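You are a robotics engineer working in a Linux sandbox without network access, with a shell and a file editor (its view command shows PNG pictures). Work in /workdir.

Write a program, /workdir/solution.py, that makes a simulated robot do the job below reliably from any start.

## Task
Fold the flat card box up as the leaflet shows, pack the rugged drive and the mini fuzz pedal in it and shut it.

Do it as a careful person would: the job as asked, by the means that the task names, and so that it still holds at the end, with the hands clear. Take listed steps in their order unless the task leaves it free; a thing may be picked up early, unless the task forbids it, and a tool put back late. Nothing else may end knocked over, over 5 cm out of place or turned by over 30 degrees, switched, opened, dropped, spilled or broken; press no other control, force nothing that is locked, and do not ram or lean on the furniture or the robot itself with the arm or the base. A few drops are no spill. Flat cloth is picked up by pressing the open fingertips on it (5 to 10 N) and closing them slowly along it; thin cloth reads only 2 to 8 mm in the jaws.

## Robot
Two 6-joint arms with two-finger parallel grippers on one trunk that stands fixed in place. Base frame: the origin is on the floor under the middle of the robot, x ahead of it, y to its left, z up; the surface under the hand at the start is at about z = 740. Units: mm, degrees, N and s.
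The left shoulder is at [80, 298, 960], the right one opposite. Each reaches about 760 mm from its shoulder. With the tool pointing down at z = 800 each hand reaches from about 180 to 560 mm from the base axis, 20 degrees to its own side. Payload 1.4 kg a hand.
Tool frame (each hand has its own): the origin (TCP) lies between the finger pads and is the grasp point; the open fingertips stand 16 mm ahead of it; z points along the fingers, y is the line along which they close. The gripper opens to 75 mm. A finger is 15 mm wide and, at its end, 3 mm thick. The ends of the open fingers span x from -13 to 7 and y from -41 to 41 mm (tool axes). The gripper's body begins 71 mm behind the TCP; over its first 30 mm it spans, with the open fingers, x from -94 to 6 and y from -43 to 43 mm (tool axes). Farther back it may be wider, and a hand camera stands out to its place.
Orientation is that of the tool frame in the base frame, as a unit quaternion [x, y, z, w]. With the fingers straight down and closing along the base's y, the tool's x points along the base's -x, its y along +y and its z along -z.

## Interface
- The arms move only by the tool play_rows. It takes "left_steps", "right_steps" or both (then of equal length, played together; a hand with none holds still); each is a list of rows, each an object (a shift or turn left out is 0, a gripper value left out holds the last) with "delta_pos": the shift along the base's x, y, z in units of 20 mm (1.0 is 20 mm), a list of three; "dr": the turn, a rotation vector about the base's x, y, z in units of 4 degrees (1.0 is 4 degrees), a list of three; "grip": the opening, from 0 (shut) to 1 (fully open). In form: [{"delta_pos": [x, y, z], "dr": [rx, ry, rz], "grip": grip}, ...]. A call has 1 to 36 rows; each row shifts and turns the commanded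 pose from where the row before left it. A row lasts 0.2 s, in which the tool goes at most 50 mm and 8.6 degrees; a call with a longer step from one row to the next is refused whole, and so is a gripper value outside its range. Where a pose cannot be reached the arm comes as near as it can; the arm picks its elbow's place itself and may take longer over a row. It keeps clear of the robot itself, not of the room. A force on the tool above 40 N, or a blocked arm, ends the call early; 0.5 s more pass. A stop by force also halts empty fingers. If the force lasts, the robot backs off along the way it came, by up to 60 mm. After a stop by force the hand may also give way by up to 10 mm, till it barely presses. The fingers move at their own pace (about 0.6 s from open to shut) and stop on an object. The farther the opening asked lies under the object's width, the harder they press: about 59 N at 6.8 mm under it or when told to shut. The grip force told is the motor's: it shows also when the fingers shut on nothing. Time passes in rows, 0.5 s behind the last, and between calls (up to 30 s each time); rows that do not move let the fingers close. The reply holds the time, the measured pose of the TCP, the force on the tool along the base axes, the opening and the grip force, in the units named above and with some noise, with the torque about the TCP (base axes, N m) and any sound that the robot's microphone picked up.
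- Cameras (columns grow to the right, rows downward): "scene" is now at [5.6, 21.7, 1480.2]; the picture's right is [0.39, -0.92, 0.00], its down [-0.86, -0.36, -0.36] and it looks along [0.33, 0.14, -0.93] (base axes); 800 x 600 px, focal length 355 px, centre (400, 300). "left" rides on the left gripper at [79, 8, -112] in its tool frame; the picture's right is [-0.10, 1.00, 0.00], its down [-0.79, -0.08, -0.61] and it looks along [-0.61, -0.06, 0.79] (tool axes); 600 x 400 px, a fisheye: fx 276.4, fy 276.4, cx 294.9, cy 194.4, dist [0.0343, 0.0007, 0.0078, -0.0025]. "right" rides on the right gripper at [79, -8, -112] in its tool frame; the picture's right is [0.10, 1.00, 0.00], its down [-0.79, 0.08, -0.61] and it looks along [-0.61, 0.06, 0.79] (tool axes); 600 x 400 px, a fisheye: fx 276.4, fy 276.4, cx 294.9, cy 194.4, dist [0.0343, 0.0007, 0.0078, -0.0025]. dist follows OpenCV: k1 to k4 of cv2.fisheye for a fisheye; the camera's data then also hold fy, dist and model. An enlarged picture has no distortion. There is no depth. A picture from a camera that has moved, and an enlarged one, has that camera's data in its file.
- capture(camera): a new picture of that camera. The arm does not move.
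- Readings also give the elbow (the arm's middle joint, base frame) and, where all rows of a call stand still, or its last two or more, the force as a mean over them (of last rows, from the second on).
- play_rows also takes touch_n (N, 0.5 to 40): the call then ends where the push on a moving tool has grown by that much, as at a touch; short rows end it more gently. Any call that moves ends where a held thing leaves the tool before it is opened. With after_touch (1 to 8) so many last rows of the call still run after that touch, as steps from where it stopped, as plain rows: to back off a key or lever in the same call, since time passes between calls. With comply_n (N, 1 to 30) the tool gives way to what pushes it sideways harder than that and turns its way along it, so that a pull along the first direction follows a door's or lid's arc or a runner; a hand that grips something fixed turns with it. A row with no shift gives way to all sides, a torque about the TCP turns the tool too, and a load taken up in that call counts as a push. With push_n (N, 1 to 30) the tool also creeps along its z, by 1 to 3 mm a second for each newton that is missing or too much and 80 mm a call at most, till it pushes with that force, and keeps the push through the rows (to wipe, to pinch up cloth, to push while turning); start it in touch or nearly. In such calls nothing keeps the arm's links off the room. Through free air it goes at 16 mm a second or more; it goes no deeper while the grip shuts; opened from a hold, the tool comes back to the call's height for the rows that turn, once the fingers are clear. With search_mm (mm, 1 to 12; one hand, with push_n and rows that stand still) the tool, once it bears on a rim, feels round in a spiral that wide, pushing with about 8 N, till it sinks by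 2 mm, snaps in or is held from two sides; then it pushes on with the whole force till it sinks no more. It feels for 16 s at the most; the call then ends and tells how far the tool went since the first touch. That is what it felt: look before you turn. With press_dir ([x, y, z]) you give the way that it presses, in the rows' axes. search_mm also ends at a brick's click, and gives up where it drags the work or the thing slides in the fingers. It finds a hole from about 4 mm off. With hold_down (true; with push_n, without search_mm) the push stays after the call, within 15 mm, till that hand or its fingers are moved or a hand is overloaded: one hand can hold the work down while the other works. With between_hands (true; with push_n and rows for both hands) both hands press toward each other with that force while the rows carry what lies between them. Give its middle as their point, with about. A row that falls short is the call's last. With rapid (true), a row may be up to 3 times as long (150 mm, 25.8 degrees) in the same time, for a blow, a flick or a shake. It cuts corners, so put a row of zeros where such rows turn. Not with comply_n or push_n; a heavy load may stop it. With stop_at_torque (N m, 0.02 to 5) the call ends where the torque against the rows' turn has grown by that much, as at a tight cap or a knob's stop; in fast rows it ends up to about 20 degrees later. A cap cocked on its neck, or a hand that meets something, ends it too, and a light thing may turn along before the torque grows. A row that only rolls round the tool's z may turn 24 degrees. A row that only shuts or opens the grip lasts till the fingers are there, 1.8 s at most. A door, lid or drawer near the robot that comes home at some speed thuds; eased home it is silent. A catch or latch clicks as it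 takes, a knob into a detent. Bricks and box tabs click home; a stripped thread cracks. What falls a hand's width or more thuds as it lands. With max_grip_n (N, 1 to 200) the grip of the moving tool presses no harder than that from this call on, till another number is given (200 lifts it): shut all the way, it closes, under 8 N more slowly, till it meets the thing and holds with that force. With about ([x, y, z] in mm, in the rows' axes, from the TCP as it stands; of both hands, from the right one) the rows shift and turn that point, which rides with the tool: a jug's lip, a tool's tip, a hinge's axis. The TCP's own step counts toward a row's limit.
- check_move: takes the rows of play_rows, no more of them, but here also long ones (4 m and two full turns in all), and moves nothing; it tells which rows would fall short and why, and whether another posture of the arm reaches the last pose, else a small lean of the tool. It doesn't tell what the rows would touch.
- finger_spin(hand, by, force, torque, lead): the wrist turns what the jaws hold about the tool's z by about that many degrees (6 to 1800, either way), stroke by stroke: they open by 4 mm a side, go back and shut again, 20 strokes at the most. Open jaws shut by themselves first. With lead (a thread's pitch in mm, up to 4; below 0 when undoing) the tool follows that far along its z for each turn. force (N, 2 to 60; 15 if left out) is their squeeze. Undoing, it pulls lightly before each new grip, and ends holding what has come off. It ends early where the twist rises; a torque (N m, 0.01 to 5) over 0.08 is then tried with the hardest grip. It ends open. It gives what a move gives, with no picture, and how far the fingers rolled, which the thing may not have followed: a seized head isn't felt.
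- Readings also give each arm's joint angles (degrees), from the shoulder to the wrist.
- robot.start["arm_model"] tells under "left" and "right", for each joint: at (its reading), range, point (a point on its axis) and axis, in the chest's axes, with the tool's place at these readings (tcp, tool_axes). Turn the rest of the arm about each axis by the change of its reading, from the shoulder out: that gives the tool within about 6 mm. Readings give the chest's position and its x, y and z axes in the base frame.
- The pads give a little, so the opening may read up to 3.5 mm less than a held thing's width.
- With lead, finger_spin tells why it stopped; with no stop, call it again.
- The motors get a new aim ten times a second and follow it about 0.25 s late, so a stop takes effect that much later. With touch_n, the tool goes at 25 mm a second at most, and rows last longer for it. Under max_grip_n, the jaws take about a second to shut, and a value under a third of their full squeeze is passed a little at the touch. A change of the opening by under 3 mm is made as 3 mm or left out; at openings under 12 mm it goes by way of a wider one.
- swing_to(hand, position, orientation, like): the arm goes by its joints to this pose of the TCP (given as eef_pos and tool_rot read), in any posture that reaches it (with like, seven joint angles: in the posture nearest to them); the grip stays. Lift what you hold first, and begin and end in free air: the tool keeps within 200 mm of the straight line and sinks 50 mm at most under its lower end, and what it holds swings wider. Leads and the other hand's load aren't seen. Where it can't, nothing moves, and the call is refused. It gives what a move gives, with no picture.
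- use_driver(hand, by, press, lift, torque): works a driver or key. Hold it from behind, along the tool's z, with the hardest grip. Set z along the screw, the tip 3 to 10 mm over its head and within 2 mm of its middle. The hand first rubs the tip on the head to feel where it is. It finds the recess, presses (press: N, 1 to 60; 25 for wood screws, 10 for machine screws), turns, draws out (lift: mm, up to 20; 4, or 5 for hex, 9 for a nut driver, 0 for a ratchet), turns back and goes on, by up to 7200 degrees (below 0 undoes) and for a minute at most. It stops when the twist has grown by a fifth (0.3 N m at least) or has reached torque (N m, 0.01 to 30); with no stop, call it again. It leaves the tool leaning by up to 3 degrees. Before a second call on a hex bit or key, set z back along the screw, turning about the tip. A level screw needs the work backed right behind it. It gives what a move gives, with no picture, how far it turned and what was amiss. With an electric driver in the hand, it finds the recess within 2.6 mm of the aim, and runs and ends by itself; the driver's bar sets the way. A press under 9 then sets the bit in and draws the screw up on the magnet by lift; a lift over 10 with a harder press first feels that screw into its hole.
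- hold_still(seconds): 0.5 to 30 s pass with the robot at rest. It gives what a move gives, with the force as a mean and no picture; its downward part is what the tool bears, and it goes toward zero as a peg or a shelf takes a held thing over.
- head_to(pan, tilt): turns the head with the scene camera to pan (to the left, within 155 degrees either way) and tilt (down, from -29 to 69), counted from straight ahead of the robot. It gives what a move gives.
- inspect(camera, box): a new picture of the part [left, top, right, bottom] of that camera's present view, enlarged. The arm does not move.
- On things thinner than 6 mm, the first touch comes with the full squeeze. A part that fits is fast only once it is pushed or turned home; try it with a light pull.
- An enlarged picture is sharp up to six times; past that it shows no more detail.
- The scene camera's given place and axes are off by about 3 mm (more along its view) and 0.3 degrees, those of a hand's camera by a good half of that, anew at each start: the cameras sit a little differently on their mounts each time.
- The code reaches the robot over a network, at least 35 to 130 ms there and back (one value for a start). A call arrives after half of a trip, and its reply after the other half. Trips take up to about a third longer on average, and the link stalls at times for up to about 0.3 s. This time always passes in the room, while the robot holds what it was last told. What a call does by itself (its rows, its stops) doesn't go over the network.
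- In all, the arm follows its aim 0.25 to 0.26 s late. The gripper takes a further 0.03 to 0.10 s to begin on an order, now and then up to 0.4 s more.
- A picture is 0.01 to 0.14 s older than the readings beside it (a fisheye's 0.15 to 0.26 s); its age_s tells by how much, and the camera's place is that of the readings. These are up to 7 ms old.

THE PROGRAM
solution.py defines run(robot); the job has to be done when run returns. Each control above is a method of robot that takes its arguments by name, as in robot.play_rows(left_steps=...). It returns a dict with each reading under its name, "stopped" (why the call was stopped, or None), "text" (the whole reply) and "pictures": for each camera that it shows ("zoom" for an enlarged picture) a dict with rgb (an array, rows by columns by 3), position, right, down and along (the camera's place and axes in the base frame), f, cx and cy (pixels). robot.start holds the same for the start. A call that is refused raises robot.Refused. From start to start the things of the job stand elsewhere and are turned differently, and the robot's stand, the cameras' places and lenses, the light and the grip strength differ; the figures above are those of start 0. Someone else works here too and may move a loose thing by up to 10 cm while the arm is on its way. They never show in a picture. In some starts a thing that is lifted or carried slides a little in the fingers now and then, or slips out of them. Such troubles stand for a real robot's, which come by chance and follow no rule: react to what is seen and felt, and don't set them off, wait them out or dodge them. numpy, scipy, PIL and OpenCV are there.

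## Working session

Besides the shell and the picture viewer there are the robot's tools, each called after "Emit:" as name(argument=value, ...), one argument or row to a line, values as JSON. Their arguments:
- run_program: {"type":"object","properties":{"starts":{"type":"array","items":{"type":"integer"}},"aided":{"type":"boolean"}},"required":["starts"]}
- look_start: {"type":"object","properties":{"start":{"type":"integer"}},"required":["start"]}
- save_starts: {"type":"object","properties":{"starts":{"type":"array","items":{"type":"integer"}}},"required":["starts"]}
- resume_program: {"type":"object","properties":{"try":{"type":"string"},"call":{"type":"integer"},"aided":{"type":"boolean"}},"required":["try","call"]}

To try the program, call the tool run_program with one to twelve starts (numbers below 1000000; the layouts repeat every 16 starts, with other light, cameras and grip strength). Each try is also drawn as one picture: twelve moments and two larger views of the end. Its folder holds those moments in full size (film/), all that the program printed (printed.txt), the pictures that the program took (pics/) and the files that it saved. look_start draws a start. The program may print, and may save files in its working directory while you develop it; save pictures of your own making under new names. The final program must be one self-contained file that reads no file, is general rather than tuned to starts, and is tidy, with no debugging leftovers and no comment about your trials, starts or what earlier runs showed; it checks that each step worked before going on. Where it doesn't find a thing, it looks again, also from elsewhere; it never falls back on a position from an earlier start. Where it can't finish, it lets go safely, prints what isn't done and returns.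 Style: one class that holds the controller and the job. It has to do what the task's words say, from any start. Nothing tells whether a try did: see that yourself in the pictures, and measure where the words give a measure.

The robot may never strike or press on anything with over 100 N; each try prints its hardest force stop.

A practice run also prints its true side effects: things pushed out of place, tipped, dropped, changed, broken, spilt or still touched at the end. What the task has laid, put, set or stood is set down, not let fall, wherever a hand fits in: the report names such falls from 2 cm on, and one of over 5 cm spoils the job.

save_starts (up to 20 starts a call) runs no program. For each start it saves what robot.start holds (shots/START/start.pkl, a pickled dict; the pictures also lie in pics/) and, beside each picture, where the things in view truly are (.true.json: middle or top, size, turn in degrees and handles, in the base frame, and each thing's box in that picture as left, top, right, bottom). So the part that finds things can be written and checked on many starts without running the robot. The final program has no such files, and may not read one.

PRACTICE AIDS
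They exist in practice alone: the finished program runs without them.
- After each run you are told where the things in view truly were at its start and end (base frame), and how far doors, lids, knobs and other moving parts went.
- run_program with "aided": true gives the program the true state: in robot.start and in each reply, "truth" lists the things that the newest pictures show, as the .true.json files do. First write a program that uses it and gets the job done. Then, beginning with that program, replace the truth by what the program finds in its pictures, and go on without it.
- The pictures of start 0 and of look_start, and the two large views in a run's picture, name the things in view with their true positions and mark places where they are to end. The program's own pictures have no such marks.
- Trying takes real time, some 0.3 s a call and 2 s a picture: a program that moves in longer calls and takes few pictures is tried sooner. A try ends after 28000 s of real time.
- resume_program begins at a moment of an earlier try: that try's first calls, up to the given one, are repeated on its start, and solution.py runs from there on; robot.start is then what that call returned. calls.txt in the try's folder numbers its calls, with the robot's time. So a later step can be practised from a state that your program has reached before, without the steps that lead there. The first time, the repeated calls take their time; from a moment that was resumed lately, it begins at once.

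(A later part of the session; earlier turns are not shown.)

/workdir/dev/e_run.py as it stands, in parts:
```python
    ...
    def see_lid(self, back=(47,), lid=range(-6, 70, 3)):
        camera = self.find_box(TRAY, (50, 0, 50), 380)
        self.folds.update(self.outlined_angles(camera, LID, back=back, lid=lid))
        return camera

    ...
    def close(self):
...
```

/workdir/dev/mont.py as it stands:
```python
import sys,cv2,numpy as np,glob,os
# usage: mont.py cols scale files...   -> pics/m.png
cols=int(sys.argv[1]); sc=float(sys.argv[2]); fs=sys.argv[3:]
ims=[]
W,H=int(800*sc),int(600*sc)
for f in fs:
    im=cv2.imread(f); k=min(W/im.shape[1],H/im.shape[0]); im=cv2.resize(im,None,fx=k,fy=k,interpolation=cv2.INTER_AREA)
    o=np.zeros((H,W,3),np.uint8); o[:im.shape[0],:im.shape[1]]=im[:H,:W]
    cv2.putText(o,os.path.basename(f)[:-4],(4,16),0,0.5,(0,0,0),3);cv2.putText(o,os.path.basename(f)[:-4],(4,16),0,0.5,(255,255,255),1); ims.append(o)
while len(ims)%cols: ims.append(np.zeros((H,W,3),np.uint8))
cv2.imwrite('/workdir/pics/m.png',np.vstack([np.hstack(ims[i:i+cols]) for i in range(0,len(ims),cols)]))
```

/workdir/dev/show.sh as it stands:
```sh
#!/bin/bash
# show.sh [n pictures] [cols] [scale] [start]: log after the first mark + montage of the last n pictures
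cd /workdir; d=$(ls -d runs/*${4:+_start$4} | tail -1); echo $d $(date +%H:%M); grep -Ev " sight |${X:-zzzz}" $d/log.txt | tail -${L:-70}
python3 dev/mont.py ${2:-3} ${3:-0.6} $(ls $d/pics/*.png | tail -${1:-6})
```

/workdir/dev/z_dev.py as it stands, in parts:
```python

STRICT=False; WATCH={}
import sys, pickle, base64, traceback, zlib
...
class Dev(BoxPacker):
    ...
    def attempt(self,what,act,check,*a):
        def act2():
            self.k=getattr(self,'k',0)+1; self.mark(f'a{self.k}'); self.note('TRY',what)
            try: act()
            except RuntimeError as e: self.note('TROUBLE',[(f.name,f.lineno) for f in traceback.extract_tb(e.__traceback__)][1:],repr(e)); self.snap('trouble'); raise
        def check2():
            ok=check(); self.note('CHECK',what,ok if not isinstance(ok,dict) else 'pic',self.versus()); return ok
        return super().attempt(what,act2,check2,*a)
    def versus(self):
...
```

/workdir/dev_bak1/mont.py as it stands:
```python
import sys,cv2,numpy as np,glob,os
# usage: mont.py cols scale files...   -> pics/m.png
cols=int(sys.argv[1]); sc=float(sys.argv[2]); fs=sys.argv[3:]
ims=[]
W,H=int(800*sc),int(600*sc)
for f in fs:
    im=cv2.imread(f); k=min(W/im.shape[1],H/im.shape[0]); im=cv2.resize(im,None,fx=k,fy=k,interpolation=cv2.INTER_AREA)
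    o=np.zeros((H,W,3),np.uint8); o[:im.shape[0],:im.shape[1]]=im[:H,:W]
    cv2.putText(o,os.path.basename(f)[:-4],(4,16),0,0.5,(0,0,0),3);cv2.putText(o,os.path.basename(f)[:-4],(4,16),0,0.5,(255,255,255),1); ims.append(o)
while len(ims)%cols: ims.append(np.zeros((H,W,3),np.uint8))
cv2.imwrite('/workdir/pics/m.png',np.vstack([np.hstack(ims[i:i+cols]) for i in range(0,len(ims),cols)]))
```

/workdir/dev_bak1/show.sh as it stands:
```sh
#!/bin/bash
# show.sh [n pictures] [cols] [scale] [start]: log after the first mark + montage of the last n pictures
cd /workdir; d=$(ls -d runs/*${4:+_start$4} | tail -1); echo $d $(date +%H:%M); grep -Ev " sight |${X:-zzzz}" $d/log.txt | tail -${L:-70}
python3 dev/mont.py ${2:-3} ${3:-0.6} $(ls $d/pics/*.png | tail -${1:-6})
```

Emit:
resume_program(
  try="094_start1",
  call=531,
  aided=true,
)

```text
start 1: the program crashed; ended at 1076 s after 1 calls; force stops 0; side effects: none; picture: runs/099_start1/film.png
truly, at the start (base frame, mm): flat card box middle [404.0, 133.0, 741.0], turned -67.0 degrees; rugged drive middle [525.0, -71.0, 749.0], turned -58.0 degrees; flat card box inside top [406.0, 134.0, 743.0], turned -67.0 degrees; mini fuzz pedal middle [345.0, -71.0, 756.0], turned -123.0 degrees; flat card box left side middle [359.0, 237.0, 741.0], turned to 0.0 degrees (shut 90.0, open 0.0); flat card box left front ear middle [276.0, 201.0, 741.0], turned to -0.0 degrees (shut 90.0, open 0.0); flat card box front wall middle [323.0, 98.0, 741.0], turned to -0.0 degrees (shut 90.0, open 0.0); flat card box left back ear middle [440.0, 272.0, 741.0], turned to 0.0 degrees (shut 90.0, open 0.0); flat card box wall top middle [300.0, 89.0, 741.0], turned to -0.0 degrees (shut 90.0, open 0.0); cleaner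 bottle cap middle [291.0, -320.0, 748.0], turned 90.0 degrees; flat card box inner wall middle [278.0, 79.0, 741.0], turned to -0.0 degrees (shut 90.0, open 0.0); flat card box back wall middle [485.0, 168.0, 741.0], turned to -0.0 degrees (shut 90.0, open 0.0); caddy middle [414.0, -500.0, 766.0], turned -90.0 degrees; flat card box left lid wing middle [523.0, 297.0, 741.0], turned to 0.0 degrees (shut 90.0, open 0.0); flat card box right side middle [449.0, 30.0, 741.0], turned to 0.0 degrees (shut 90.0, open 0.0); flat card box right front ear middle [366.0, -6.0, 741.0], turned to -0.0 degrees (shut 90.0, open 0.0)
truly, at the end (base frame, mm): flat card box middle [384.0, 77.0, 741.0], turned -90.0 degrees; rugged drive middle [383.0, 109.0, 752.0], turned -88.0 degrees; flat card box inside top [386.0, 77.0, 743.0], turned -90.0 degrees; mini fuzz pedal middle [387.0, 37.0, 759.0], turned 89.0 degrees; cleaner bottle cap middle [291.0, -320.0, 748.0], turned 90.0 degrees; duster middle [436.0, -244.0, 755.0], its own corners [[422.0, -128.0, 742.0], [363.0, -217.0, 741.0], [352.0, -337.0, 741.0], [504.0, -250.0, 741.0]], 29% lying open; folded teal t-shirt middle [414.0, 557.0, 771.0], turned -89.0 degrees; caddy middle [414.0, -500.0, 766.0], turned -90.0 degrees; flat card box left side middle [384.0, 169.0, 763.0], turned to 89.0 degrees (shut 90.0, open 0.0); flat card box left lid wing middle [457.0, 160.0, 838.0], turned to 103.4 degrees (shut 90.0, open 0.0); folded teal t-shirt middle [423.0, 562.0, 750.0], turned -91.0 degrees; head cleaner bottle middle [545.0, -335.0, 780.0], turned -90.0 degrees; flat card box wall top middle [320.0, 77.0, 785.0], turned to 85.1 degrees (shut 90.0, open 0.0); flat card box lid flap middle [451.0, 77.0, 903.0], turned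 to 68.1 degrees (shut 90.0, open 0.0); flat card box left back ear middle [445.0, 144.0, 763.0], turned to 95.1 degrees (shut 90.0, open 0.0); flat card box front wall middle [317.0, 77.0, 763.0], turned to 89.3 degrees (shut 90.0, open 0.0)
truly, parts that move: flat card box left side turns from 90 (shut) to 0 (open) degrees: 0 at the start, 0 to 89 on the way, 89 at the end; flat card box left front ear turns from 90 (shut) to 0 (open) degrees: -0 at the start, -0 to 89.5 on the way, 89.5 at the end; flat card box front wall turns from 90 (shut) to 0 (open) degrees: -0 at the start, -0 to 89.3 on the way, 89.3 at the end; flat card box left back ear turns from 90 (shut) to 0 (open) degrees: 0 at the start, 0 to 95.1 on the way, 95.1 at the end; flat card box wall top turns from 90 (shut) to 0 (open) degrees: -0 at the start, -0 to 85.1 on the way, 85.1 at the end; flat card box inner wall turns from 90 (shut) to 0 (open) degrees: -0 at the start, -0 to -0 on the way, -0 at the end; flat card box back wall turns from 90 (shut) to 0 (open) degrees: -0 at the start, -0 to -0 on the way, -0 at the end; flat card box left lid wing turns from 90 (shut) to 0 (open) degrees: 0 at the start, 0 to 103.4 on the way, 103.4 at the end
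EXC
Traceback (most recent call last):
  File "solution.py", line 1593, in run
    d.mark('end')
    ~~~~~~^^^^^^^
  File "solution.py", line 1525, in mark
    self.states[name]=(self.n,self.dump(True)); pickle.dump(self.states,open('states.pkl','wb')); self.note('=== MARK',name,'t',self.now['t'])
                              ~~~~~~~~~^^^^^^
  File "solution.py", line 1523, in dump
    return pickle.dumps(d)
           ~~~~~~~~~~~~^^^
AttributeError: Can't get local object 'experiment.<locals>.<lambda>'
```

```bash
cd /workdir && X="mv (travel|go|rise|park|carry|set_down|pack)" dev/show.sh 4 4 0.5
```

```text
runs/099_start1 09:44
532 box [383.2  76.   -0.4] 0.9
532 ls=89/89 rs=89/88 lf=90/0 rf=90/0 lb=95/95 rb=95/94 F=89/89 T=85/85 I=95/95 B=50/47 L=73/48 fl=68/73 lw=103/103 rw=106/102 box [383.2  76.   -0.4] err [-0.8 -1.  -0.4] t0
532 EXC [('experiment', 1599), ('close', 1479), ('<lambda>', 1599), ('attempt', 1554), ('attempt', 1344), ('act2', 1549), ('mark', 1525), ('dump', 1523)] AttributeError("Can't get local object 'experiment.<locals>.<lambda>'")
```

View /workdir/pics/m.png

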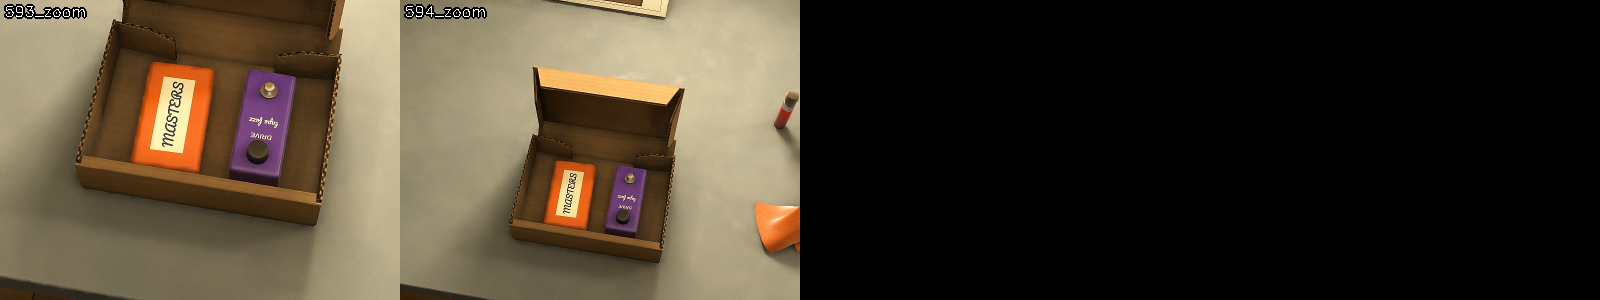

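```bash
cd /workdir && sed -i 's/^STRICT=False; WATCH={}/STRICT=False; WATCH={}; TRIES=None/; s/return super().attempt(what,act2,check2,\*a)/return super().attempt(what,act2,check2,*([TRIES] if TRIES else a))/' dev/z_dev.py && cat > dev/e2.py <<'EOF'
WATCH=dict(tuck_flap=((0,0,50),230)); TRIES=1
def experiment(d):
    d.see_lid(); d.close()
EOF
python3 dev/mk.py dev/e2.py 094_start1 end
```

```text
resume call 531
DRY EXC [('experiment', 1599), ('close', 1479), ('attempt', 1554), ('attempt', 1350)] RuntimeError('it did not work')
```

Emit:
resume_program(
  try="094_start1",
  call=531,
  aided=true,
)

```text
start 1: the program ran to its end; ended at 1136 s after 27 calls; force stops 0; side effects: none; picture: runs/100_start1/film.png
truly, at the start (base frame, mm): flat card box middle [404.0, 133.0, 741.0], turned -67.0 degrees; rugged drive middle [525.0, -71.0, 749.0], turned -58.0 degrees; flat card box inside top [406.0, 134.0, 743.0], turned -67.0 degrees; mini fuzz pedal middle [345.0, -71.0, 756.0], turned -123.0 degrees; flat card box left side middle [359.0, 237.0, 741.0], turned to 0.0 degrees (shut 90.0, open 0.0); flat card box left front ear middle [276.0, 201.0, 741.0], turned to -0.0 degrees (shut 90.0, open 0.0); flat card box front wall middle [323.0, 98.0, 741.0], turned to -0.0 degrees (shut 90.0, open 0.0); flat card box left back ear middle [440.0, 272.0, 741.0], turned to 0.0 degrees (shut 90.0, open 0.0); flat card box wall top middle [300.0, 89.0, 741.0], turned to -0.0 degrees (shut 90.0, open 0.0); cleaner bottle cap middle [291.0, -320.0, 748.0], turned 90.0 degrees; flat card box inner wall middle [278.0, 79.0, 741.0], turned to -0.0 degrees (shut 90.0, open 0.0); flat card box back wall middle [485.0, 168.0, 741.0], turned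 to -0.0 degrees (shut 90.0, open 0.0); caddy middle [414.0, -500.0, 766.0], turned -90.0 degrees; flat card box left lid wing middle [523.0, 297.0, 741.0], turned to 0.0 degrees (shut 90.0, open 0.0); flat card box right side middle [449.0, 30.0, 741.0], turned to 0.0 degrees (shut 90.0, open 0.0); flat card box right front ear middle [366.0, -6.0, 741.0], turned to -0.0 degrees (shut 90.0, open 0.0)
truly, at the end (base frame, mm): flat card box middle [384.0, 77.0, 741.0], turned -90.0 degrees; rugged drive middle [384.0, 109.0, 752.0], turned -88.0 degrees; flat card box inside top [386.0, 77.0, 743.0], turned -90.0 degrees; mini fuzz pedal middle [387.0, 37.0, 759.0], turned 89.0 degrees; cleaner bottle cap middle [291.0, -320.0, 748.0], turned 90.0 degrees; duster middle [436.0, -244.0, 755.0], its own corners [[422.0, -128.0, 742.0], [363.0, -217.0, 741.0], [352.0, -337.0, 741.0], [504.0, -250.0, 741.0]], 29% lying open; folded teal t-shirt middle [414.0, 557.0, 771.0], turned -89.0 degrees; flat card box left lid wing middle [388.0, 160.0, 777.0], turned to 102.6 degrees (shut 90.0, open 0.0); flat card box left side middle [385.0, 169.0, 763.0], turned to 89.1 degrees (shut 90.0, open 0.0); caddy middle [414.0, -500.0, 766.0], turned -90.0 degrees; folded teal t-shirt middle [423.0, 562.0, 750.0], turned -91.0 degrees; head cleaner bottle middle [545.0, -335.0, 780.0], turned -90.0 degrees; flat card box wall top middle [321.0, 77.0, 785.0], turned to 89.9 degrees (shut 90.0, open 0.0); flat card box lid flap middle [330.0, 77.0, 784.0], turned to 90.7 degrees (shut 90.0, open 0.0); flat card box left back ear middle [448.0, 144.0, 763.0], turned to 89.2 degrees (shut 90.0, open 0.0); flat card box front wall middle [318.0, 77.0, 763.0], turned to 89.3 degrees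 (shut 90.0, open 0.0)
truly, parts that move: flat card box left side turns from 90 (shut) to 0 (open) degrees: 0 at the start, 0 to 89.1 on the way, 89.1 at the end; flat card box left front ear turns from 90 (shut) to 0 (open) degrees: -0 at the start, -0 to 90 on the way, 89.5 at the end; flat card box front wall turns from 90 (shut) to 0 (open) degrees: -0 at the start, -0 to 90.6 on the way, 89.3 at the end; flat card box left back ear turns from 90 (shut) to 0 (open) degrees: 0 at the start, 0 to 95.1 on the way, 89.2 at the end; flat card box wall top turns from 90 (shut) to 0 (open) degrees: -0 at the start, -0 to 89.9 on the way, 89.9 at the end; flat card box inner wall turns from 90 (shut) to 0 (open) degrees: -0 at the start, -0 to 93.9 on the way, 89.7 at the end; flat card box back wall turns from 90 (shut) to 0 (open) degrees: -0 at the start, -0 to 87.3 on the way, 86.4 at the end; flat card box left lid wing turns from 90 (shut) to 0 (open) degrees: 0 at the start, 0 to 103.4 on the way, 102.6 at the end
EXC
```

```bash
cd /workdir && X="mv (travel|go|rise|park|carry|set_down|pack)" dev/show.sh 3 3 0.6
```

```text
runs/100_start1 09:46
532 box [383.2  76.   -0.4] 0.9
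532 === MARK a20 t 1075.8
532 TRY shutting the lid
536   mv hold_rim r [-66.3 -76.7  44.4] err [-2.8 -3.7 -2.6] F [-1.4 -2.4 17.2] w 0.0
538   mv hook_lid l [ 80.6 -16.3 127.5] err [-0.3  1.1  0.1] F [ 0.  -1.1  3.5] w 74.8
539   mv hook_lid l [-18.8 -13.  120.1] err [-10.3   4.4  -7.5] F [ 7.5 -2.5  0.2] w 74.8
540   mv tuck_flap l [-42.9 -16.9  78.3] err [-4.6  3.1 -2.4] F [1.3 1.3 5.7] w 74.8
541 SNAP  B=87 L=72 rb=94 rw=103 T=87
541 felt 69.3 83.0
542   mv tuck_flap l [-27.8 -18.1  83.1] err [4.2 1.9 3. ] F [-7.4  1.2  1.4] w 65.8
543 SNAP  B=84 I=92 L=69 fl=70 rb=93
544   mv tuck_flap l [-23.4 -18.2  76.5] err [-0.   1.8 -0.2] F [ 5.  -2.1 -0.2] w 47.7
545 SNAP  lb=89 L=73 fl=98 rb=89
545 felt 67.3 78.1
546   mv tuck_flap l [-25.8 -18.2  58.1] err [3.5 1.8 2.6] F [-0.2  1.4  6.6] w 48.2
547 SNAP  B=86 L=82 fl=106
547 felt 78.5 75.5
548   mv tuck_flap l [-30.8 -19.9  59.2] err [13.   0.1 10.9] F [-7.1  2.9 14.1] w 60.3
549 SNAP  F=89 L=87 fl=90 T=89
552   mv withdraw l [-28.7 -18.8  84.9] err  F [-2.1  0.6 -0.4] w 75.0
557 box [383.7  76.6  -0.2] 0.8
558 box [383.7  76.8  -0.1] 0.8
558 CHECK shutting the lid False ls=89/89 rs=89/88 lf=90/0 rf=90/0 lb=89/95 rb=89/94 F=89/89 T=90/85 I=92/95 B=86/47 L=87/69 fl=91/73 lw=103/103 rw=103/102 box [383.7  76.8  -0.1] err [-0.3 -0.2 -0.1] t0
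558 EXC [('experiment', 1599), ('close', 1479), ('attempt', 1554), ('attempt', 1350)] RuntimeError('it did not work')
558 === MARK end t 1135.1
```

View /workdir/pics/m.png

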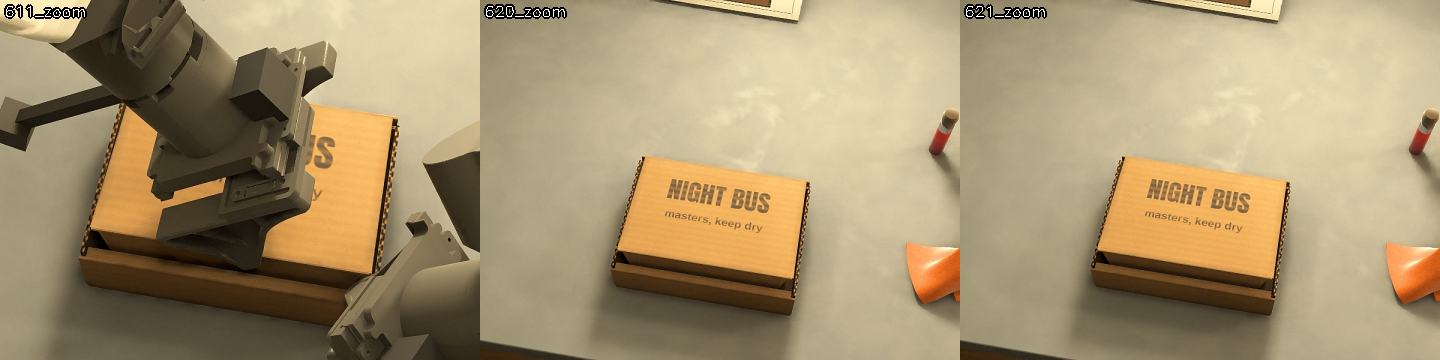

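```bash
cd /workdir && wc -l dev/*.py && cat dev/d_job.py
```

```text
   166 dev/a_math.py
   122 dev/b_card.py
    18 dev/box0.py
   281 dev/c_ctrl.py
   272 dev/c_see.py
   137 dev/c_take.py
   357 dev/d_job.py
    16 dev/data.py
    11 dev/dry.py
    12 dev/dryall.py
     2 dev/e1.py
     8 dev/e10.py
    16 dev/e11.py
    13 dev/e12.py
     4 dev/e13.py
     8 dev/e14.py
     3 dev/e2.py
     3 dev/e3.py
    25 dev/e4.py
    16 dev/e5.py
    26 dev/e6.py
    24 dev/e7.py
    16 dev/e8.py
    16 dev/e9.py
   148 dev/e_run.py
    11 dev/ed.py
    95 dev/lib0.py
    35 dev/mk.py
    11 dev/mont.py
    29 dev/t1.py
    32 dev/t10.py
    29 dev/t11.py
    22 dev/t2.py
    11 dev/t3.py
    52 dev/t4.py
    34 dev/t5.py
    13 dev/t6.py
    16 dev/t7.py
    13 dev/t8.py
     8 dev/t9.py
    16 dev/v1.py
    20 dev/v2.py
   110 dev/z_dev.py
  2277 total

    # ---- the tray

    def drag_blank(self):
        """Press on the flat blank with both hands and slide it to the bench."""
        def track(point):
            return [placed(pose, point) for pose in self.blank_way()]
        tracks = {hand: track([35, SIGN[hand] * 108, CARD]) for hand in HANDS}
        axes = {hand: self.leaning(hand, tracks[hand], 5) for hand in HANDS}
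        self.travel(**{hand: dict(at=tracks[hand][0] + 50 * UP, axes=axes[hand], gap=0) for hand in HANDS})
        self.move(50, 25, True, **{hand: dict(at=tracks[hand][0] + 6 * UP, axes=axes[hand]) for hand in HANDS})
        self.move(30, **{hand: dict(at=tracks[hand][0], axes=axes[hand], push=-8 * UP) for hand in HANDS})
        goals = {hand: track(self.in_box(self.tip(hand)[0]))[-1] for hand in HANDS}
        self.move(30, **{hand: [dict(at=at, push=3.5 * (at - last) / (np.linalg.norm(at - last) + 1) - 8 * UP)
                                for last, at in zip(points, points[1:])] for hand, points in tracks.items()})
        for _ in range(8):
            lacks = {hand: (goals[hand] - self.tip(hand)[0]) * [1, 1, 0] for hand in HANDS}
            if max(map(np.linalg.norm, lacks.values())) < 3:
                break
            self.move(**{hand: dict(push=self.push[hand] + lack / max(np.linalg.norm(lack) / 1.5, 6), seconds=0.4)
                         for hand, lack in lacks.items()})
        self.move(30, **{hand: [dict(push=-4 * UP), dict(at=tracks[hand][-1] + 40 * UP, push=0 * UP)] for hand in HANDS})

    def hold_floor(self, hand, x, y, tilt=35, spin=0, toward=90):
        """Press the box to the table."""
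        axes = lean(tilt, -toward * SIGN[hand], -spin * SIGN[hand])
        self.travel(**{hand: self.spot((x, y, 85), axes)})
        self.move(80, 25, True, **{hand: self.spot((x, y, 12), axes)})
        self.move(30, **{hand: self.spot((x, y, 5), axes, push=-20 * UP)})

    def pry(self, hand, edge, inward, spin, roll, grip=12, span=65):
        """Bend a flat panel a little off the table: one finger presses beyond its crease, the other pad lifts its edge.

        inward is the heading from the point on the edge toward the crease, spin the tool's heading."""
        across = rz(inward)
        finger = 1 if (lean(0, 0, spin)[:, 1] @ across[:, 0]) > 0 else -1

        def spot(z, tilt, gap, press=0):
            return self.spot([*edge, z] + span * across[:, 0], turn(-tilt * across[:, 1]) @ lean(slant, spin, spin), gap,
                             finger, -press * UP)
        for slant in range(0, 41, 4):
            point = spot(CARD, -roll, span)
            if self.reaches(hand, point['at'], point['axes'], 7):
                break
        tilt, level = 4, 2.1
        self.travel(**{hand: spot(75, tilt, span + 9)})
        self.move(60, 25, True, **{hand: spot(25, tilt, span + 9)})
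        self.go(hand, **spot(12, tilt, span + 9), speed=30, within=2)
        for _ in range(6):
            self.move(20, 5, **{hand: [spot(CARD, tilt, span + 9, 19), dict(seconds=0.4)]})
            lack = level - np.degrees(self.tip(hand)[1][:, 2] @ rz(self.box[2]) @ across[:, 0]) / cosd(slant)
            if abs(lack) < 0.5:
                break
            tilt += np.clip(1.5 * lack, -2, 2)
        self.move(**{hand: [dict(spot(CARD, tilt, span, 19), gap=span - 9), dict(seconds=0.8)]})
        self.move(20, 10, options=dict(max_grip_n=grip), **{hand: [
            dict(spot(CARD, tilt - 4, span, 19), gap=span - 13), dict(spot(CARD, tilt - 7, span, 19), gap=span - 34),
            dict(spot(CARD, -roll, span - 8, 19), gap=span - 34), dict(seconds=2)]})
        held = self.width(hand) > span - 29
        self.move(40, options=dict(max_grip_n=200), **{hand: [spot(CARD, -roll, 75, 12), spot(25, -roll, 75), spot(75, 0, 75)]})
        return held

    def fold_side(self, hand, most=150):
        s = SIGN[hand]

        def spot(y, z, gap=30, push=(0, 0)):
            return self.spot((0, s * y, z), lean(38, -90 * s), gap, s, (0, s * push[0], push[1]))

        def arc(angle):
            along, normal = np.array([cosd(angle), sind(angle)]), np.array([-sind(angle), cosd(angle)])
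            slope = max(angle, 52)
            at = [91.4, 1.5] + 43.6 * along - 1.5 * normal - 11 * np.array([cosd(slope), sind(slope)])
            return spot(*at, 30, np.interp(angle, [15, 50, 135, 150], [4, 5, 6.5, 12]) * normal - along)
        self.hold_floor(OTHER[hand], 0, -20 * s)
        self.travel(**{hand: spot(146, 75)})
        self.move(60, 30, True, **{hand: [spot(146, 20), spot(142, 8)]})
        self.move(15, **{hand: [spot(141, 1, push=(0, -2)), spot(128, 2, push=(-3, -1.5)), spot(126, 4, push=(-3, 1))]})
        self.follow(hand, [arc(angle) for angle in (20, 35, 50, 65, 80, 95, 108, 121, 133, 142, most)])
        self.call('hold_still', seconds=5)
        self.move(30, **{hand: [arc(135), dict(arc(115), push=0.5 * arc(115)['push']), dict(arc(90), push=0 * UP), spot(115, 50), spot(115, 85)]})

    def nudge_side(self, hand):
        """Push a side that has sagged upright again."""
        s = SIGN[hand]

        def spot(y, z, force=0):
            return self.spot((0, s * y, z), lean(15, -90 * s), push=(0, -s * force, 0))
        self.hold_floor(OTHER[hand], -8, -22 * s, 33, 15)
        self.travel(**{hand: spot(125, 80)})
        self.move(60, 25, True, **{hand: spot(125, 30)})
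        self.move(20, **{hand: [spot(96, 30, 3), dict(seconds=2), spot(115, 30)]})

    def fold_ear(self, hand, end):
        """Sweep an ear (end -1 at the front, 1 at the back) round till it nearly lies against its side."""
        s = SIGN[hand]
        side = rx(-3 * s)

        def arc(angle, back=0, up=0, force=0.0):
            tilt = np.interp(angle, [70, 130], [18, -8])
            axes = side @ (lean(tilt, -45 * s, 52 * s) if end < 0 else rx(-s * tilt) @ lean(8, 0))
            along = side @ [end * cosd(angle), -s * sind(angle), 0]
            normal = side @ [-end * sind(angle), -s * cosd(angle), 0]
            height = np.interp(angle, [60, 110], [14, 22])
            at = ([end * 63.1, s * 91.4, 1.5 + up] + height * side[:, 2] + 38 * along
                  - (1.5 + back + finger_reach(axes, normal, 42 - height)) * normal)
            return self.spot(at, axes, push=force * normal)
        self.travel(**{hand: arc(-18, 10, 65)})
        self.move(60, 25, True, **{hand: arc(-18, 10)})
        self.move(25, **{hand: [arc(angle, force=0.8) for angle in np.linspace(-15, 160 + 5 * end, 13)]})
        self.call('hold_still', seconds=4)
        self.move(40, **{hand: [arc(150), arc(150, 0, 30), arc(150, 0, 65)]})

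    def inner_wall(self, angles, run=44.3):
        """A point on the inner wall's outer face, run mm from its crease, and the directions along and into it."""
        ways = np.array([[-cosd(angle), 0, sind(angle)] for angle in np.cumsum(angles)])
        normal = np.cross([0, 1, 0], ways[2])
        return [-66.6, 50, 1.5] + [43.2, 6.6, run] @ ways - 1.5 * normal, ways[2], normal

    def raise_front(self):
        def lift(front, depth, force=1.0, off=0):
            edge = self.inner_wall((front, min(front / 2, 6) * force, min(front / 2, 5) * force))[0]
            inward = [-66.6, 50, 1.5] - edge
            inward /= np.linalg.norm(inward)
            way = np.cross(inward, [0, 1, 0])
            tilt = np.interp(front, [0, 50, 90], [8, 20, 14])
            at = edge - depth * ry(-tilt)[:, 2] - [off, 0, 0]
            push = np.interp(front, [0, 10, 30], [-1.5, 3.3, 2.8]) * way + np.interp(front, [12, 55], [5.5, 0]) * inward
            return self.spot(at, ry(-tilt) @ rx(-np.interp(front, [25, 60], [0, 20])) @ lean(0, 0, -90),
                             np.interp(front, [30, 70], [70, 42]), -1, force * push, way=way)

        def crease(top, push):
            at, along, normal = self.inner_wall((90, top, 6), 15)
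            return self.spot(at, ry(-12) @ rx(-20) @ lean(0, 0, -90), 42, -1, (push[0], 0, push[1]), way=normal)
        self.hold_floor('right', 15, -30, 30, 55)
        self.travel(left=lift(0, -75, 0, -2))
        self.move(50, 25, True, left=[lift(0, -35, 0, 6), lift(0, -6, 0, 6)])
        self.move(15, left=[dict(lift(0, 0, 0, 5), push=-2 * UP), dict(lift(0, 1), seconds=1)])
        for a in ((12,16),(20,17),(32,18),(46,21),(60,25),(75,29),(88,30)):
            self.follow('left',[lift(*a)],most=2)
        for a in ((12,(6,-2)),(25,(7,-5)),(40,(6.5,-8)),(55,(5,-11)),(70,(3,-14)),(82,(1.5,-16)),(90,(1,-17))):
            self.move(15,left=[crease(*a),dict(seconds=.6)])
        self.move(30, left=[dict(seconds=3), crease(70, (2, -6)), crease(50, (0, 0))])
        at, axes = self.tip('left')
        self.move(50, left=[dict(at=at + rz(self.box[2]) @ [-35, 0, 5]), dict(at=at + rz(self.box[2]) @ [-35, 0, 50])])

    def lock_front(self):
        hand='left'

        def roll_over(angles, tilt, push, off=0, up=0):
            edge, along, normal = self.inner_wall(angles, 32)
            at = edge - off * normal + [-np.interp(sum(angles), [90, 130, 200], [6, 3, 0]), 0, up]
            gap = min(52, at[0] + 68) if sum(angles) > 190 else np.interp(angles[0], [60, 85], [0, 52])
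            return self.spot(at, ry(-tilt) @ rx(-22) @ lean(0, 0, -90), gap, 1, (push[0], 0, push[1]))

        def rock(tilt):
            return self.spot((-63.5 + tilt / 4, 50, 14), ry(tilt) @ rx(-22) @ lean(0, 0, -90), push=-5 * UP)
        self.clicks = 0
        self.hold_floor('right', 15, -30, 30, 55)
        self.travel(**{hand: roll_over((50, 48, 2), 15, (0, 0), 10, 40)})
        self.move(50, 25, True, **{hand: roll_over((50, 48, 2), 15, (0, 0), 10)})
        for a in (((62,55,3),15,(1.5,-1)),((78,66,6),15,(2,-3.5)),((90,80,10),12,(2,-7)),((90,86,25),10,(0.5,-10)),((90,86,40),5,(0,-11))):
            self.move(20,**{hand:[roll_over(*a),dict(seconds=.6)]})
        for a in (((90,86,55),3,(0,-10)),((90,86,70),0,(0,-7)),((90,86,85),0,(0,-6))):
            self.move(10,**{hand:[roll_over(*a),dict(seconds=.6)]})
        self.move(10,**{hand:[dict(roll_over((90,90,90),0,(0,-8)),gap=5),dict(seconds=1)]})
        for tilt in (6, 12, 16):
            if self.clicks < 2:
                self.move(10, 8, options=dict(max_grip_n=15), left=[rock(tilt), dict(seconds=0.8)])
        self.move(10, 8, options=dict(max_grip_n=200), left=[rock(0), dict(seconds=0.4)])
        self.move(30, left=[dict(push=0 * UP), dict(gap=40)])

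    def wall_grip(self, angle=0, up=0, gap=0, force=0):
        """The left hand's waypoint on the front wall of the tray, which is tipped back by angle."""
        crease = np.array([66.6, 0, 1.5])
        return self.spot(crease + ry(angle) @ ([-63.3, 30, 14 + up] - crease), ry(angle) @ lean(28, -90, -90), gap,
                         push=-force * UP)

    def take_tray(self):
        """Slide the tray onto the bench by its front wall, and keep hold of it."""
        self.travel(left=self.wall_grip(0, 65, 30))
        self.go('left', **self.wall_grip(0, 40, 30), within=3)
        self.go('left', **self.wall_grip(0, 0, 30), within=2)
        self.move(left=[self.wall_grip(), dict(seconds=0.6)])
        self.check_grip('left', 6, 12, 'the front wall')
        self.box = self.bench.copy()
        self.go('left', **self.wall_grip(0, 1), speed=30, spin=15, within=2)

    def release_tray(self):
        self.move(25, 15, left=[self.wall_grip(force=1), self.wall_grip(gap=30), dict(seconds=0.4)])

    def bend_back(self):
        """Tip the tray back, so that the table bends the back wall."""
        self.take_tray()
        self.move(25, 15, left=[self.wall_grip(angle, force=3.5) for angle in (8, 18, 28, 38)] + [dict(seconds=2)])
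        self.snap('tipped',(80,0,20),400)
        self.move(25, 15, left=[self.wall_grip(angle, force=2) for angle in (28, 18, 8)])
        self.release_tray()

    # ---- the lid

    def wing_grip(self, hand, back, lid, wing=0, gap=0, out=0, push=(0, 0, 0)):
        """The waypoint at which a hand has the upper corner of its wing between the jaws."""
        s = SIGN[hand]
        at, axes = folded(hand + ' wing', {'back': back, 'lid': lid, hand + ' wing': wing}, (194, s * 109, 1.5))
        axes = axes @ ry(90) @ lean(36, -90 * s, -90 * s)
        return self.spot(at - out * axes[:, 2], axes, gap, push=push)

    def raise_lid(self):
        def lift(back, force=2.2, out=0, up=0):
            at, lid = folded('lid', dict(back=back, lid=min(back / 3, 8)), (185, 122.6, 0))
            axes = lean(np.interp(back, [4, 22, 35], [45, 62, 68]), -70 - back / 6, -np.interp(back, [0, 90], [12, 96]))
            return self.spot(at + np.interp(back, [22, 45], [17, 32]) * axes[:, 2] + [0, out, up], axes, 40, 1,
                             force * lid[:, 2] - [0, 0.5 * force * cosd(back), 0], way=lid[:, 2])
        self.hold_floor('right', -12, -30, 35, 45, 45)
        self.travel(left=lift(4, 0, 24, 75))
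        self.move(60, 25, True, left=lift(4, 0, 24, 6))
        self.move(25, left=[lift(4, -1.5, 22), lift(4, -1, -6)])
        for b in (12,22,35,50,65,80,90):
            self.follow('left',[lift(b)],most=1.5,within=6,speed=35)
        self.move(20, left=[self.wing_grip('left', 90, 6, 0, 12, push=(-1.5, 0, 0)), dict(seconds=0.4), dict(gap=0), dict(seconds=0.6)])
        self.check_grip('left', 1, 4.5, 'the left wing')
        self.move(left=dict(push=np.array([-1.5, 0, -3])))
        self.rise('right')
        self.travel(right=[self.spot((-10, -130, 180), lean(35, 90, 70), 50), self.wing_grip('right', 90, 4, 0, 50, 70)])
        self.go('right', **self.wing_grip('right', 90, 4, 0, 50), within=2)
        self.move(right=[self.wing_grip('right', 90, 4), dict(seconds=0.6)])
        self.check_grip('right', 1, 4.5, 'the right wing')

    def check_grip(self, hand, least, most, what):
        if not least < self.width(hand) < most:
            raise RuntimeError(f'no grip on {what}')

    def flap_grip(self, back, lid, flap, gap=0, out=0):
        """The right hand's waypoint on the flap; where the lid leans far back, the hand leans a little ahead of it."""
        at, axes = folded('flap', dict(back=back, lid=lid, flap=flap), (248, -35, 1.5))
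        axes = axes @ ry(90 - max(0, 160 - 1.7 * (back + lid) - flap)) @ lean(38, 90, 90)
        return self.spot(at - out * axes[:, 2], axes, gap)

    def take_flap(self, *angles):
        self.travel(right=self.flap_grip(*angles, 60, 55))
        self.go('right', **self.flap_grip(*angles, 60), within=2)
        self.move(right=[self.flap_grip(*angles), dict(seconds=0.6)])
        self.check_grip('right', 1, 4.5, 'the flap')

    def fold_flap(self):
        def both(*steps):
            self.move(40, 20, left=[dict(self.wing_clamp('left', 170, 0, 0, 0, *step[:2]), push=-2 * UP) for step in steps],
                      right=[self.flap_grip(*step) for step in steps])
        self.take_flap(90, 6, 0)
        both((88, 3, 25), (85, 0, 50), (82, 0, 75), (80, 0, 95))
        self.call('hold_still', seconds=2)
        both((84, 0, 75), (88, 0, 55))
        self.move(50, right=[self.flap_grip(88, 0, 55, 24), self.flap_grip(88, 0, 55, 24, 40)])

    def crease_flap(self):
        """With the lid leaning back, turn the flap so far that it springs back to a little under square."""
        start = np.array([self.folds[name] for name in ('back', 'lid', 'flap')])
        self.take_tray()
        self.move(left=self.wall_grip(force=5))
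        self.take_flap(*start)
        self.snap('taken',(50,0,60),380)
        self.move(40, 20, right=[self.flap_grip(*angles) for angles in np.linspace(start, (42, 0, 135), 8)[1:]])
        self.call('hold_still', seconds=4)
        self.snap('twisted',(50,0,60),380)
        self.check_grip('right', 1, 4.5, 'the flap')
        self.move(40, 25, right=[self.flap_grip(46, 3, *step) for step in ((115,), (95,), (76,), (76, 30), (76, 30, 45))])
        self.folds['flap'] = 74
        self.release_tray()

    def wing_clamp(self, hand, wing, gap, force=0.0, out=0, back=90, lid=4):
        """The waypoint at which the near fingertip bears on the wing, the far finger being behind the lid."""
        s = SIGN[hand]
        at, _ = folded(hand + ' wing', {'back': back, 'lid': lid, hand + ' wing': wing}, (182, s * 111, 0))
        axes = ry(90 - back - lid) @ lean(55, -88 * s, -88 * s)
        return self.spot(at + [0, s * (out + 3), 0], axes, gap, -s, (0, -s * force, 0))

    def fold_wing(self, hand):
        s, other = SIGN[hand], OTHER[hand]

        def brace(force):
            return dict(push=rz(self.box[2]) @ [-1.5, s * force, -3])
        self.move(40, 20, **{hand: [self.wing_grip(hand, 90, 4, w) for w in range(15, 136, 15)] + [dict(seconds=3)], other: brace(0)})
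        self.move(50, 25, **{hand: [self.wing_grip(hand, 90, 4, *step) for step in ((115,), (95,), (70,), (70, 24), (70, 24, 45))]})
        self.move(80, 35, True, **{hand: [self.wing_grip(hand, 90, 4, 20, 40, 60), self.wing_clamp(hand, 68, 42, out=35)]})
        self.go(hand, **self.wing_clamp(hand, 68, 42, out=12), speed=30, within=2)
        for step in ((70, 42, 0.5), (90, 40, 3), (110, 32, 4), (130, 24, 4), (150, 16, 3), (170, 0, 1)):
            self.move(15, **{hand: [self.wing_clamp(hand, *step), dict(seconds=0.4)], other: brace(step[2])})

    def release_wing(self, hand, back=90, lid=4):
        self.move(30, **{hand: [self.wing_clamp(hand, *step, back, lid)
                                for step in ((170, 0, 0, 0), (150, 30, 0, 0), (110, 50, 0, 0), (90, 50, 0, 30))]})

    def fold_lid_parts(self):
        self.raise_lid()
        self.fold_wing('right')
        self.fold_wing('left')
        self.release_wing('right')
        self.travel(right=self.spot((50, -130, 230), lean(30, 90, 85), 42))
        self.fold_flap()
        self.park('right')
        self.release_wing('left', 88, 0)
        self.park('left')

    def hook_lid(self, back, lid):
        """Hook the lid's top with the far finger and draw it upright."""
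        def hook(back, lid, depth, force=0.0, behind=0, up=0):
            slant = max(0, 105 - back - lid)
            at, axes = folded('lid', dict(back=back, lid=lid), (232.6 - depth * cosd(slant), -12, -depth * sind(slant)))
            return self.spot(at + [behind, 0, up], lean(33, -62, -85), 75, 1, force * np.minimum(axes[:, 2], [1, 0, 0]))
        self.travel(left=hook(back, lid, 21, 0, 25, 75))
        self.move(60, 25, True, left=hook(back, lid, 21, 0, 25))
        self.move(40, left=[hook(back + 10, lid, 21, 0.4), hook(back / 2 + 50, lid / 2 + 5, 22, 0.9), hook(90, 24, 24, 1.7)])

    def hold_rim(self):
        """Pin the box with the right fingers on the top of its front wall, beside the flap's way."""
        def spot(z, push=(0, 0, 0)):
            return self.spot((-63.5, -73, z), ry(-5) @ lean(40, 90, 150), push=push)
        self.travel(right=spot(95))
        self.go('right', **spot(54), speed=40, within=2)
        self.move(15, right=[spot(48), dict(spot(47, (1, 1.5, -12)), seconds=1)])

    def tuck_flap(self):
        """Hold the lid down with the far finger, turn the flap in with the near one, and swing it behind the front wall."""
        hinge = np.array([70, -20, 44.5])

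        def pinch(lid, pitch, gap, press, shove=0.0, run=78):
            """The far fingertip on the lid, run mm from its hinge, and the hand pitched against it."""
            swing = ry(90 - lid)
            return self.spot(hinge + swing @ [-run, 0, 5.5], swing @ ry(-pitch) @ lean(38, -90, -90), gap, 1,
                             (shove, 0, -press))

        def felt():
            """The lid's angle and the far fingertip's run."""
            at, axes = self.tip('left')
            x, _, z = self.in_box(at + self.width('left') / 2 * axes[:, 1]) - hinge
            self.note('felt', atand(-x, z) + atand(5.5, np.hypot(x, z)), np.hypot(x, z))
            return atand(-x, z) + atand(5.5, np.hypot(x, z)), np.hypot(x, z)
        self.move(22, 15, left=[pinch(35, 60, 75, 1.1, -1.5, 98), pinch(51, 42, 75, 1.5, -1.2, 90),
                                pinch(66, 26, 75, 1.6, -0.4, 80), dict(seconds=1)])
        press = 1.8 + np.clip(0.4 * (66 - felt()[0]), -1.3, 1.5)
        self.move(15, left=pinch(66, 26, 66, press, 0.8))
        for shove in (2.2, 3.2, 4.2, 5):
            self.move(8, left=[pinch(67, 31, 48, press, shove), dict(seconds=0.6)])
            if felt()[1] < 80:
                break
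        self.move(15, 12, left=[pinch(lid, pitch, 48, press + 0.6, shove) for lid, pitch in ((74, 30), (81, 25))]
                  + [dict(seconds=0.4)])
        if felt()[0] < 75:
            raise RuntimeError('the flap does not go in')
        self.move(20, left=[pinch(85, 10, 54, 4, 0.5, 82), pinch(94, -12, 60, 7, -1, 84), dict(seconds=0.4)])
        self.call('hold_still', seconds=12)

    def shut_lid(self):
        self.hold_rim()
        self.hook_lid(self.folds['back'], self.folds['lid'])
        self.tuck_flap()
        self.rise('left')
```

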